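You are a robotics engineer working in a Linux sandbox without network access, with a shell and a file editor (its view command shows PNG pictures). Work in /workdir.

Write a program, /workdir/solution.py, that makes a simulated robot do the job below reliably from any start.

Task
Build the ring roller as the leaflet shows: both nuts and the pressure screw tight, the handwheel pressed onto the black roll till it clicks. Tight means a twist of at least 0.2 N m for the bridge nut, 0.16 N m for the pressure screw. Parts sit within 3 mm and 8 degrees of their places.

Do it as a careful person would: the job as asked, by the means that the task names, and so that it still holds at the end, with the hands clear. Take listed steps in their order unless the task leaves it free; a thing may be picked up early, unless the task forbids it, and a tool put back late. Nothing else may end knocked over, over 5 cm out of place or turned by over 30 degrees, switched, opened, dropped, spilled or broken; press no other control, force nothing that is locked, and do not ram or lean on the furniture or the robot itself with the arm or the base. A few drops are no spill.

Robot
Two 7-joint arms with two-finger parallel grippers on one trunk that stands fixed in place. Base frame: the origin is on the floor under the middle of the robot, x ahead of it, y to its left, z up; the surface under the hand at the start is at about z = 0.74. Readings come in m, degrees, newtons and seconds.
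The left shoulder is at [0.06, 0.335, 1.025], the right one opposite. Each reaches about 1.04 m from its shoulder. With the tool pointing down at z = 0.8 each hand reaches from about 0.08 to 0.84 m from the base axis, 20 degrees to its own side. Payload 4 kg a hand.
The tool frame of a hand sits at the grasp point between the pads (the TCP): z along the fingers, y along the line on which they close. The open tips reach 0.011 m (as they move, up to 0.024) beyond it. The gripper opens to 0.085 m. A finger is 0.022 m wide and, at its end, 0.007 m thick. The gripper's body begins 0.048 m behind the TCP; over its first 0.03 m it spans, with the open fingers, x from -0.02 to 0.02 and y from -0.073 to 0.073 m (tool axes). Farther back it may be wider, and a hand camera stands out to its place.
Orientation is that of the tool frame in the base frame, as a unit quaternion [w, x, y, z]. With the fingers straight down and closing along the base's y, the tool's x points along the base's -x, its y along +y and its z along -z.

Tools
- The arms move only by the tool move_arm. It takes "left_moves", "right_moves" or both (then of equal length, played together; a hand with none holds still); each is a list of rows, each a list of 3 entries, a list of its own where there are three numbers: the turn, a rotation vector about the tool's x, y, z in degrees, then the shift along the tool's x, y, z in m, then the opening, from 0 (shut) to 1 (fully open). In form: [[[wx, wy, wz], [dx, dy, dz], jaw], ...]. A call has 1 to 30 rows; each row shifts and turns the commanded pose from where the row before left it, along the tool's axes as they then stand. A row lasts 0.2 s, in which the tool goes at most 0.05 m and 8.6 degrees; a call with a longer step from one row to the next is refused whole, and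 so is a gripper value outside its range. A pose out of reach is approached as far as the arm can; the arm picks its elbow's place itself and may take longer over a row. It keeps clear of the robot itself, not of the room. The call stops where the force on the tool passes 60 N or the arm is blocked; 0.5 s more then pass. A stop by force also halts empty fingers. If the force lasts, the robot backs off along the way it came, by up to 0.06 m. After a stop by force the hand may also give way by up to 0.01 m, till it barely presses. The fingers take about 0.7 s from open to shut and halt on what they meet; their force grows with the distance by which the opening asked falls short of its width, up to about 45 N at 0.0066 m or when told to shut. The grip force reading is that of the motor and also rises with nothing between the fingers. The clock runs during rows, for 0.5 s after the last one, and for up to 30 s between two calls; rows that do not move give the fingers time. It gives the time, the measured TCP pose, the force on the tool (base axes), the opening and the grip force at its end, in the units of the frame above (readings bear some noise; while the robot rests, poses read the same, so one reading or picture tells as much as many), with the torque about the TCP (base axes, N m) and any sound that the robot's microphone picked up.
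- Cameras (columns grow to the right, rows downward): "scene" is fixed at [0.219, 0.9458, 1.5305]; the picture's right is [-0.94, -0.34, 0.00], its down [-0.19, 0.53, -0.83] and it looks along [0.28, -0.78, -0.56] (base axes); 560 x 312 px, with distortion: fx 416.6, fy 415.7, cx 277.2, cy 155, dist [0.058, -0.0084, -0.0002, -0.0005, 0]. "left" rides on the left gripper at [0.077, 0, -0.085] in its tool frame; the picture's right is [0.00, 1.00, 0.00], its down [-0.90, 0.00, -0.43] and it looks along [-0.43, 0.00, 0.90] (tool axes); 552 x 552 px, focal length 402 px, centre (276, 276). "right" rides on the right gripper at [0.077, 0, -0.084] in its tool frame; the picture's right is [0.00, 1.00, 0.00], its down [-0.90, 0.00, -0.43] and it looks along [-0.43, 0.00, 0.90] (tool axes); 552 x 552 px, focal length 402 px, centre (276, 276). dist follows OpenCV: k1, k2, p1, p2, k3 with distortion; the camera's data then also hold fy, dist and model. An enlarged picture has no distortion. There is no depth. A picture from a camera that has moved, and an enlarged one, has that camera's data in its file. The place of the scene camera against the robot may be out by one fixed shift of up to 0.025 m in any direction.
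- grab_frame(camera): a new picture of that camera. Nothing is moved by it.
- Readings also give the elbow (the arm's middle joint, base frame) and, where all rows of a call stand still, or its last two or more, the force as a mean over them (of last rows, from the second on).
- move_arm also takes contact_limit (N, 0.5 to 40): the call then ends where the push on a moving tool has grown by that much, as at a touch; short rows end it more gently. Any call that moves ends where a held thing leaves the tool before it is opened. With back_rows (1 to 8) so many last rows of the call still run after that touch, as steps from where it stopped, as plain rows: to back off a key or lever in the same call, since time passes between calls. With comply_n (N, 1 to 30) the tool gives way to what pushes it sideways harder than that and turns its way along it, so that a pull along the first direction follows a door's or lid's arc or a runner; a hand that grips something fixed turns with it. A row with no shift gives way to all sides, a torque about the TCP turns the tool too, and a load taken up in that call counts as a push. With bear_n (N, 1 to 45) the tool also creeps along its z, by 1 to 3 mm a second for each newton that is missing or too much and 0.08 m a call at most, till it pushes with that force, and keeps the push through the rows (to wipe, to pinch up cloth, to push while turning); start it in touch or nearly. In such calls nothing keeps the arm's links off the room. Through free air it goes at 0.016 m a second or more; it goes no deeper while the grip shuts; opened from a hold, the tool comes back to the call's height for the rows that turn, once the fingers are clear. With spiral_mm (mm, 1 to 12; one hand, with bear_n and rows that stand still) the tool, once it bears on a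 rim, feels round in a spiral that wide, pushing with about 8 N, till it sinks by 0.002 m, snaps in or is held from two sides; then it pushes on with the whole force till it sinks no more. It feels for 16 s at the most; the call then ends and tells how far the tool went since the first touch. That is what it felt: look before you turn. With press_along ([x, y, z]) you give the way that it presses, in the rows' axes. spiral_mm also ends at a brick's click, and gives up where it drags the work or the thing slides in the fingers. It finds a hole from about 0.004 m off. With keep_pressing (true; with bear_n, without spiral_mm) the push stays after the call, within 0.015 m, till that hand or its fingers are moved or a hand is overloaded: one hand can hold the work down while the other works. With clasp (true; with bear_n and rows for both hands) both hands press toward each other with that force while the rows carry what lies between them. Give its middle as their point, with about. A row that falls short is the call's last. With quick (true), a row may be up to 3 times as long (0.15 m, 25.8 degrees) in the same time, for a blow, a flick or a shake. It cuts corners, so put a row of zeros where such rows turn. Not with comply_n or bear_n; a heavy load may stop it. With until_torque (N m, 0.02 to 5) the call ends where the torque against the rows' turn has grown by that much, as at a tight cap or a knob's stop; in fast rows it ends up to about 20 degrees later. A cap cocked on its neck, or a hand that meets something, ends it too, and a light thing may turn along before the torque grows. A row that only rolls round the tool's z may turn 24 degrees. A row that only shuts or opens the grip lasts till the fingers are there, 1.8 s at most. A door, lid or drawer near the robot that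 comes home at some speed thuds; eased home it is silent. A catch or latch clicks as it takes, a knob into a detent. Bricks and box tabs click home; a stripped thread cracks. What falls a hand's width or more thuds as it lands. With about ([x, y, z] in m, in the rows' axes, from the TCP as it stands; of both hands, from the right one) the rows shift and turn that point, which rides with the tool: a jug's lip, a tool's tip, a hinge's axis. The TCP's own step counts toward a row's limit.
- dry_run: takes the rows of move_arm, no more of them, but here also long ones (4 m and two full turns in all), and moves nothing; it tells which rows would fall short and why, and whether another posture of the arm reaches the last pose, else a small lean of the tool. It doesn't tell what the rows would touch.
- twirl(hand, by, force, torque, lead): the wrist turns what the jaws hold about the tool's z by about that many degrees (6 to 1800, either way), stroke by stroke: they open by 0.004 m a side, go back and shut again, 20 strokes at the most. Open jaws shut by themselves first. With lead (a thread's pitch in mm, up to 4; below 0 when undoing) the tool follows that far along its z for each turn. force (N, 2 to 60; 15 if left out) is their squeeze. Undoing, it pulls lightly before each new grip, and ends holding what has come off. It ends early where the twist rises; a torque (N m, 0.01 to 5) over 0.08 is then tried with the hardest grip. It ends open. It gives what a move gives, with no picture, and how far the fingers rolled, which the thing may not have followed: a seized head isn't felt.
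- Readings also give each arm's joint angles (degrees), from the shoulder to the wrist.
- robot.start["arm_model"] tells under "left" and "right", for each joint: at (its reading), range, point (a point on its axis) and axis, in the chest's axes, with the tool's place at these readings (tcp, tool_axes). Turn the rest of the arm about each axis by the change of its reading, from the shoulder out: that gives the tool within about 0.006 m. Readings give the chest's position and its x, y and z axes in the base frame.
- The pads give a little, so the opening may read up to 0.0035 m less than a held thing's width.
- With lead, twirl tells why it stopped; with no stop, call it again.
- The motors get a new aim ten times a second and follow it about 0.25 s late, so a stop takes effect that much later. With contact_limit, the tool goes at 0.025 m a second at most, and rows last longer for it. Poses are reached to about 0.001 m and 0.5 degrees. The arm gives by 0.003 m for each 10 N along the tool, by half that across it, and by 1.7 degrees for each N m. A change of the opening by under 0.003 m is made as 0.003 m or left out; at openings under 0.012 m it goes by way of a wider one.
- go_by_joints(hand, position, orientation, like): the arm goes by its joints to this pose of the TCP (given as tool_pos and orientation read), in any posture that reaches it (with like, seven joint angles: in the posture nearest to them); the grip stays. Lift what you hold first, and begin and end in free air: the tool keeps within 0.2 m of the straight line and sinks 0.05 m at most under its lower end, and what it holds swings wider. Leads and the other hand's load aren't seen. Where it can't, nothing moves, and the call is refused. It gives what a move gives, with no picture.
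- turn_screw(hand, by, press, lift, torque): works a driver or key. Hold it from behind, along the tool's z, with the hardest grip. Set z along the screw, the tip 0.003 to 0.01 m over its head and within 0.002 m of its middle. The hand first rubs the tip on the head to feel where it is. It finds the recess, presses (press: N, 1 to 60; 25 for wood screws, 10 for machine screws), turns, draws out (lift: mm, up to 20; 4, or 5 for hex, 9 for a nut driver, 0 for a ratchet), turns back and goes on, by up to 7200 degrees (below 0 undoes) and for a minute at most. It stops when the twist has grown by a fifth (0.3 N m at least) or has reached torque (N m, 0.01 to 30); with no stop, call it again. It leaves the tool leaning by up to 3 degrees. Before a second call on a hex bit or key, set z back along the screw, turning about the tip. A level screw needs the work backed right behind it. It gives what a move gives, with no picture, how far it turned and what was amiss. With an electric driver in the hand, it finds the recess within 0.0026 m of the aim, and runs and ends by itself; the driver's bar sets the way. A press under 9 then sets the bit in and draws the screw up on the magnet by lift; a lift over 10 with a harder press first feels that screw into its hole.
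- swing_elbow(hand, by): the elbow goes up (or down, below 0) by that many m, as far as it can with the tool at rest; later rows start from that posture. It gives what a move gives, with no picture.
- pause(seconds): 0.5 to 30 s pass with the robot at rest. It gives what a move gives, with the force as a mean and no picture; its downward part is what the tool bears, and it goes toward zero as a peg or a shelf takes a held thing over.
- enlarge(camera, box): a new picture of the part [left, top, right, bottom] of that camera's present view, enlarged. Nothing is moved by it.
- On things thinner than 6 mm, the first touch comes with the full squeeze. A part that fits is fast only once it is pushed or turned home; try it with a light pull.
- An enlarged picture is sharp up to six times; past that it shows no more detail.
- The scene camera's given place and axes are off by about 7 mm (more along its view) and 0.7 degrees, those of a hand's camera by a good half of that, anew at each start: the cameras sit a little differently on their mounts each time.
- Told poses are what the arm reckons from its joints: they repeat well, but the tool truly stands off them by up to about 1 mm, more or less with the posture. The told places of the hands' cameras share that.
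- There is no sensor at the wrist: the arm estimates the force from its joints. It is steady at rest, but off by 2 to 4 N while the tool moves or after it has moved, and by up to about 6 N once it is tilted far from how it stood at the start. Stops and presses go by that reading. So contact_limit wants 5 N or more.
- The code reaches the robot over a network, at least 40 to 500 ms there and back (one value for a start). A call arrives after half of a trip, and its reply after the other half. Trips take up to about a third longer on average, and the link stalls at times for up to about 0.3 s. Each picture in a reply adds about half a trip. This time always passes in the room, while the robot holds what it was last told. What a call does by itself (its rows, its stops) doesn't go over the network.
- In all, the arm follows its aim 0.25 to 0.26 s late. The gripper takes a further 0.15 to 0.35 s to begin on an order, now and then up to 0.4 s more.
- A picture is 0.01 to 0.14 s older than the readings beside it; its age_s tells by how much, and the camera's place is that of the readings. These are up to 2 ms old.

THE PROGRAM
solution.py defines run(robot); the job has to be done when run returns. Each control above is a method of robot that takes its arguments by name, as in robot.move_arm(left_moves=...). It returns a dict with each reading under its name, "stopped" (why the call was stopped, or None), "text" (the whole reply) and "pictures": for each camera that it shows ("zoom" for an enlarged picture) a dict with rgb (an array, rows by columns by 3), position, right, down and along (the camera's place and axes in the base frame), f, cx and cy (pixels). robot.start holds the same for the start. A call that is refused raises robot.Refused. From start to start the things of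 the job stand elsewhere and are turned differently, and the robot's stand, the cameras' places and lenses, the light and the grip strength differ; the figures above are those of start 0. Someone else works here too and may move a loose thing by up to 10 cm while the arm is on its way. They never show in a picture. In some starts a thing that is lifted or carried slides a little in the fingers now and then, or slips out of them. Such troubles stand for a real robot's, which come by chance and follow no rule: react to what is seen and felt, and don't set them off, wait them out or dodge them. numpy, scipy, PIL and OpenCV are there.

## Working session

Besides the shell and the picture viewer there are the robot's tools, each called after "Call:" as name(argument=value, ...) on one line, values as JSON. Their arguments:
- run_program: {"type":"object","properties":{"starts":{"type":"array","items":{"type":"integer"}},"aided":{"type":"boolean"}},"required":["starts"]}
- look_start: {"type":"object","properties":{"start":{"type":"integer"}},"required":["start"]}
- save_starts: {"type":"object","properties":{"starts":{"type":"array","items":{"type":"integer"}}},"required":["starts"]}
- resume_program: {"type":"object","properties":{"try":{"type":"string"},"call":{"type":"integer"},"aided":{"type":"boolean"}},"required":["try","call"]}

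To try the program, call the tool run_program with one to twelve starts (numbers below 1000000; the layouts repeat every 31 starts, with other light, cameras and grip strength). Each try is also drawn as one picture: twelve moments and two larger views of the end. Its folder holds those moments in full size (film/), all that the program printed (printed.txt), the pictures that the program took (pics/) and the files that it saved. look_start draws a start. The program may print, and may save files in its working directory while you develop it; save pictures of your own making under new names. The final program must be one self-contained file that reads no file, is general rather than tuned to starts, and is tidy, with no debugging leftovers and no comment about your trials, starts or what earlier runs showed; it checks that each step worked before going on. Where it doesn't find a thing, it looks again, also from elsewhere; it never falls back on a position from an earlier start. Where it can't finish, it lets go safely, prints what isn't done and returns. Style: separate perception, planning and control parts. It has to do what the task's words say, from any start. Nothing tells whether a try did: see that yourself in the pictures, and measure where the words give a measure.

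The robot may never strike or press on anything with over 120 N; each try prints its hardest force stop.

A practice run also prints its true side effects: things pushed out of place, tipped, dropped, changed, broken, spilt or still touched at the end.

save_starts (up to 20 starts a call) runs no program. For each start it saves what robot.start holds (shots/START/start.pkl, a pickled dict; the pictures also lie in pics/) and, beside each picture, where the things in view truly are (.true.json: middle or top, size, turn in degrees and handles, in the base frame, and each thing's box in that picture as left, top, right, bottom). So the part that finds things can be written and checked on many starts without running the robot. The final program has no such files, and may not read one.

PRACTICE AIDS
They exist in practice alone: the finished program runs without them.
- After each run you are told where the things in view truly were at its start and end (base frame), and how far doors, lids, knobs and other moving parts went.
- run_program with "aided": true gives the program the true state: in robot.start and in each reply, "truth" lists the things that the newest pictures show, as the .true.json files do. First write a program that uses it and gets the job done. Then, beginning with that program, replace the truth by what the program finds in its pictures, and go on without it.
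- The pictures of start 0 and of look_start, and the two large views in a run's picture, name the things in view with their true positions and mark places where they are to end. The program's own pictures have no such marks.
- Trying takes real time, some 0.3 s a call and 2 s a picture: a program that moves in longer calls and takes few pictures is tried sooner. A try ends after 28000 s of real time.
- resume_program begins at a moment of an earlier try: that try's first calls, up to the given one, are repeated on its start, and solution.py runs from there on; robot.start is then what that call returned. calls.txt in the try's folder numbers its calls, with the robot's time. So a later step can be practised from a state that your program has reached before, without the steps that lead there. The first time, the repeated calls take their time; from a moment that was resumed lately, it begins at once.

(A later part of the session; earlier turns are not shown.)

View /workdir/dev/m1.png

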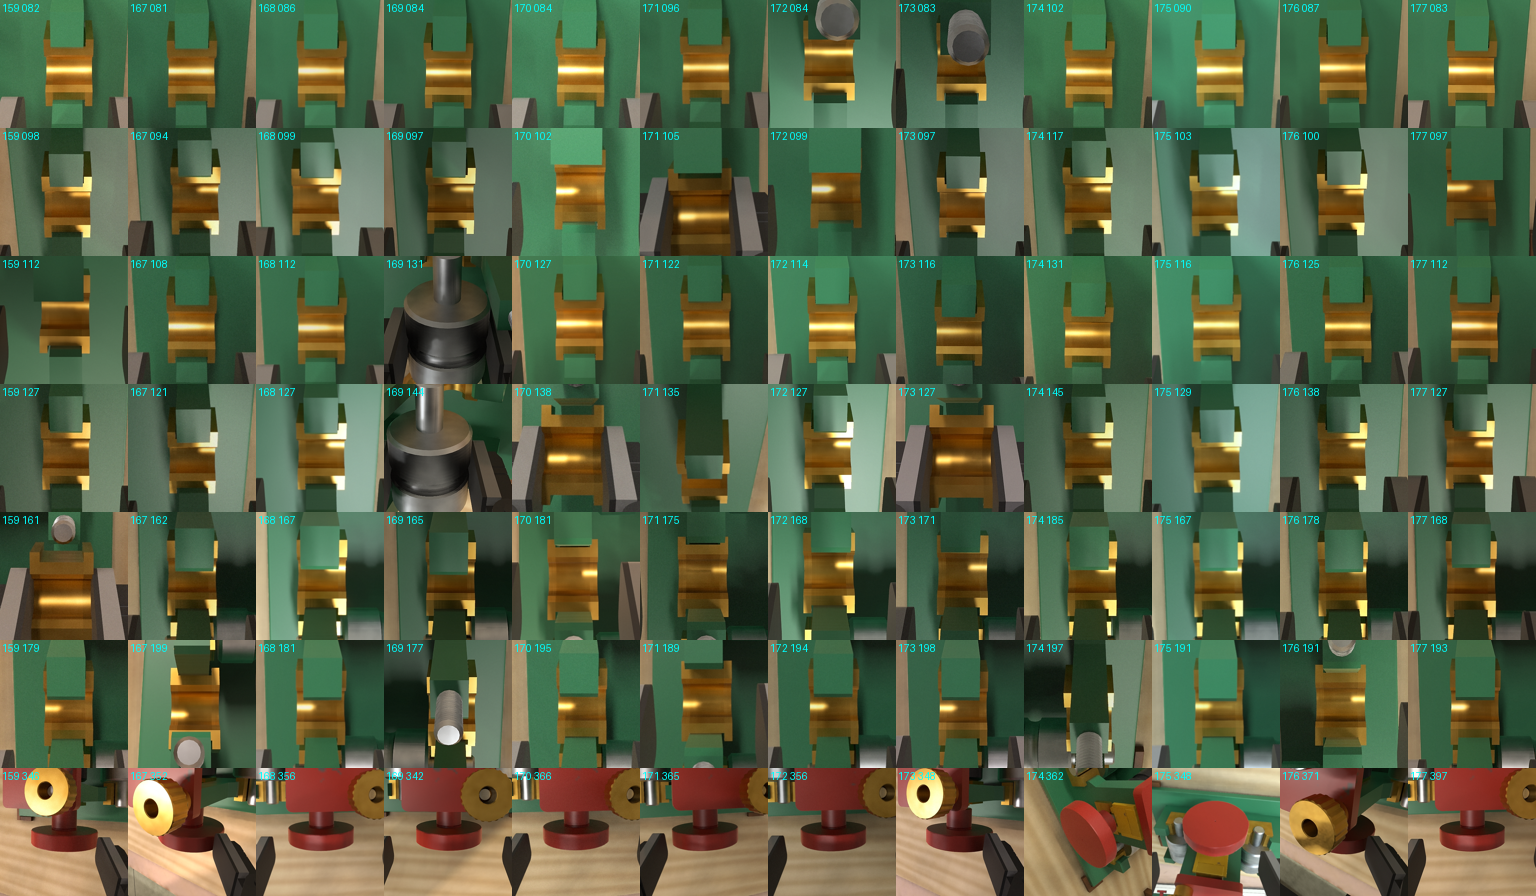

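```bash
cd /workdir && python3 - <<'E'
import glob,os
from PIL import Image, ImageDraw
S=190; rows=[(170,140,172),(171,136,166),(172,128,160),(169,178,205)]
M=Image.new('RGB',(S*8,S*4))
for r,(s,a,b) in enumerate(rows):
    fs=[f for f in sorted(glob.glob(f'runs/025_start{s}/pics/*.png')) if a<=int(os.path.basename(f)[:3])<=b][:8]
    for k,f in enumerate(fs):
        im=Image.open(f).convert('RGB').resize((S,S)); ImageDraw.Draw(im).text((2,2),f'{s} {os.path.basename(f)[:3]}',fill='cyan'); M.paste(im,(k*S,r*S))
M.save('dev/m1.png')
E
```

```text
(no output)
```

View /workdir/dev/m1.png

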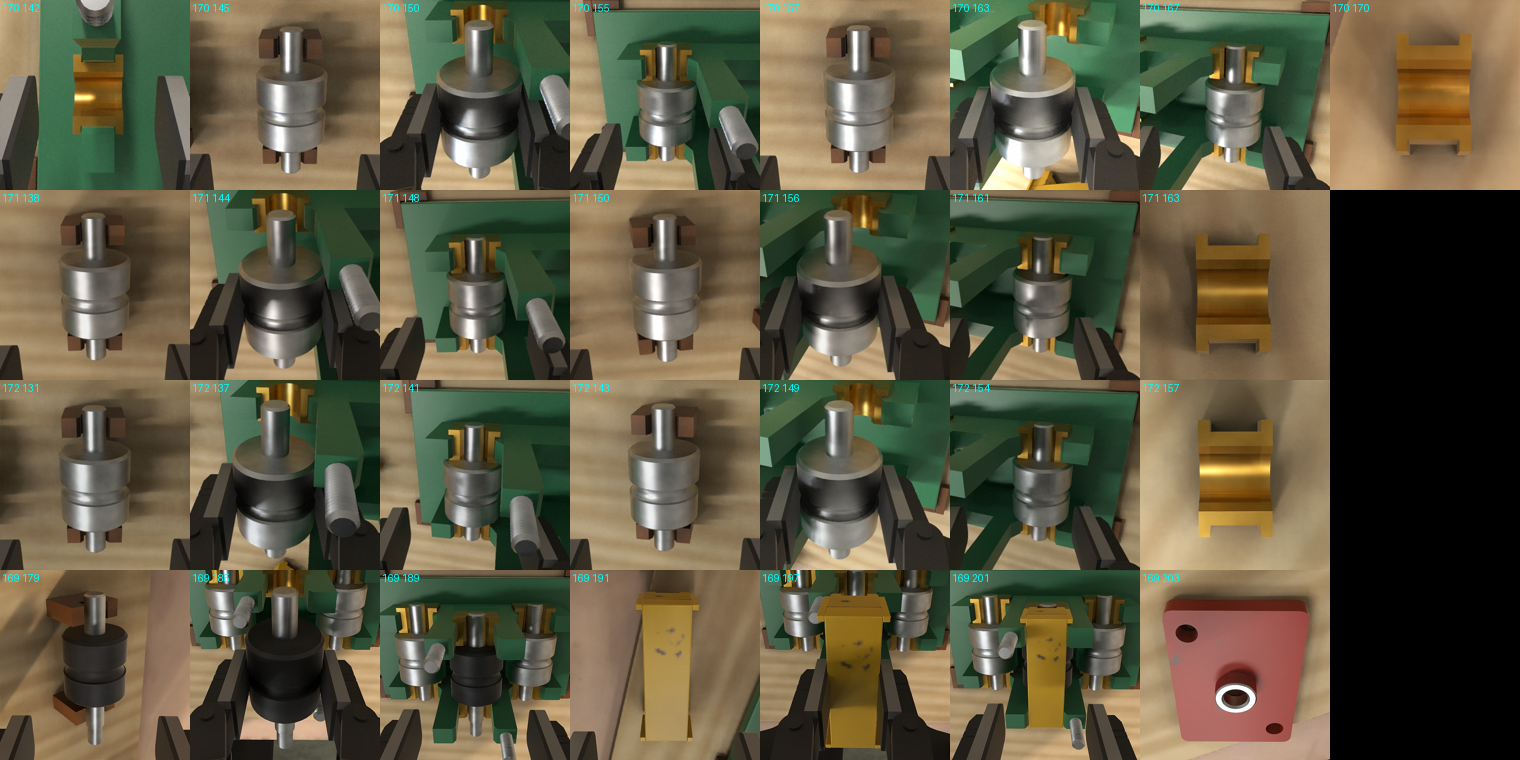

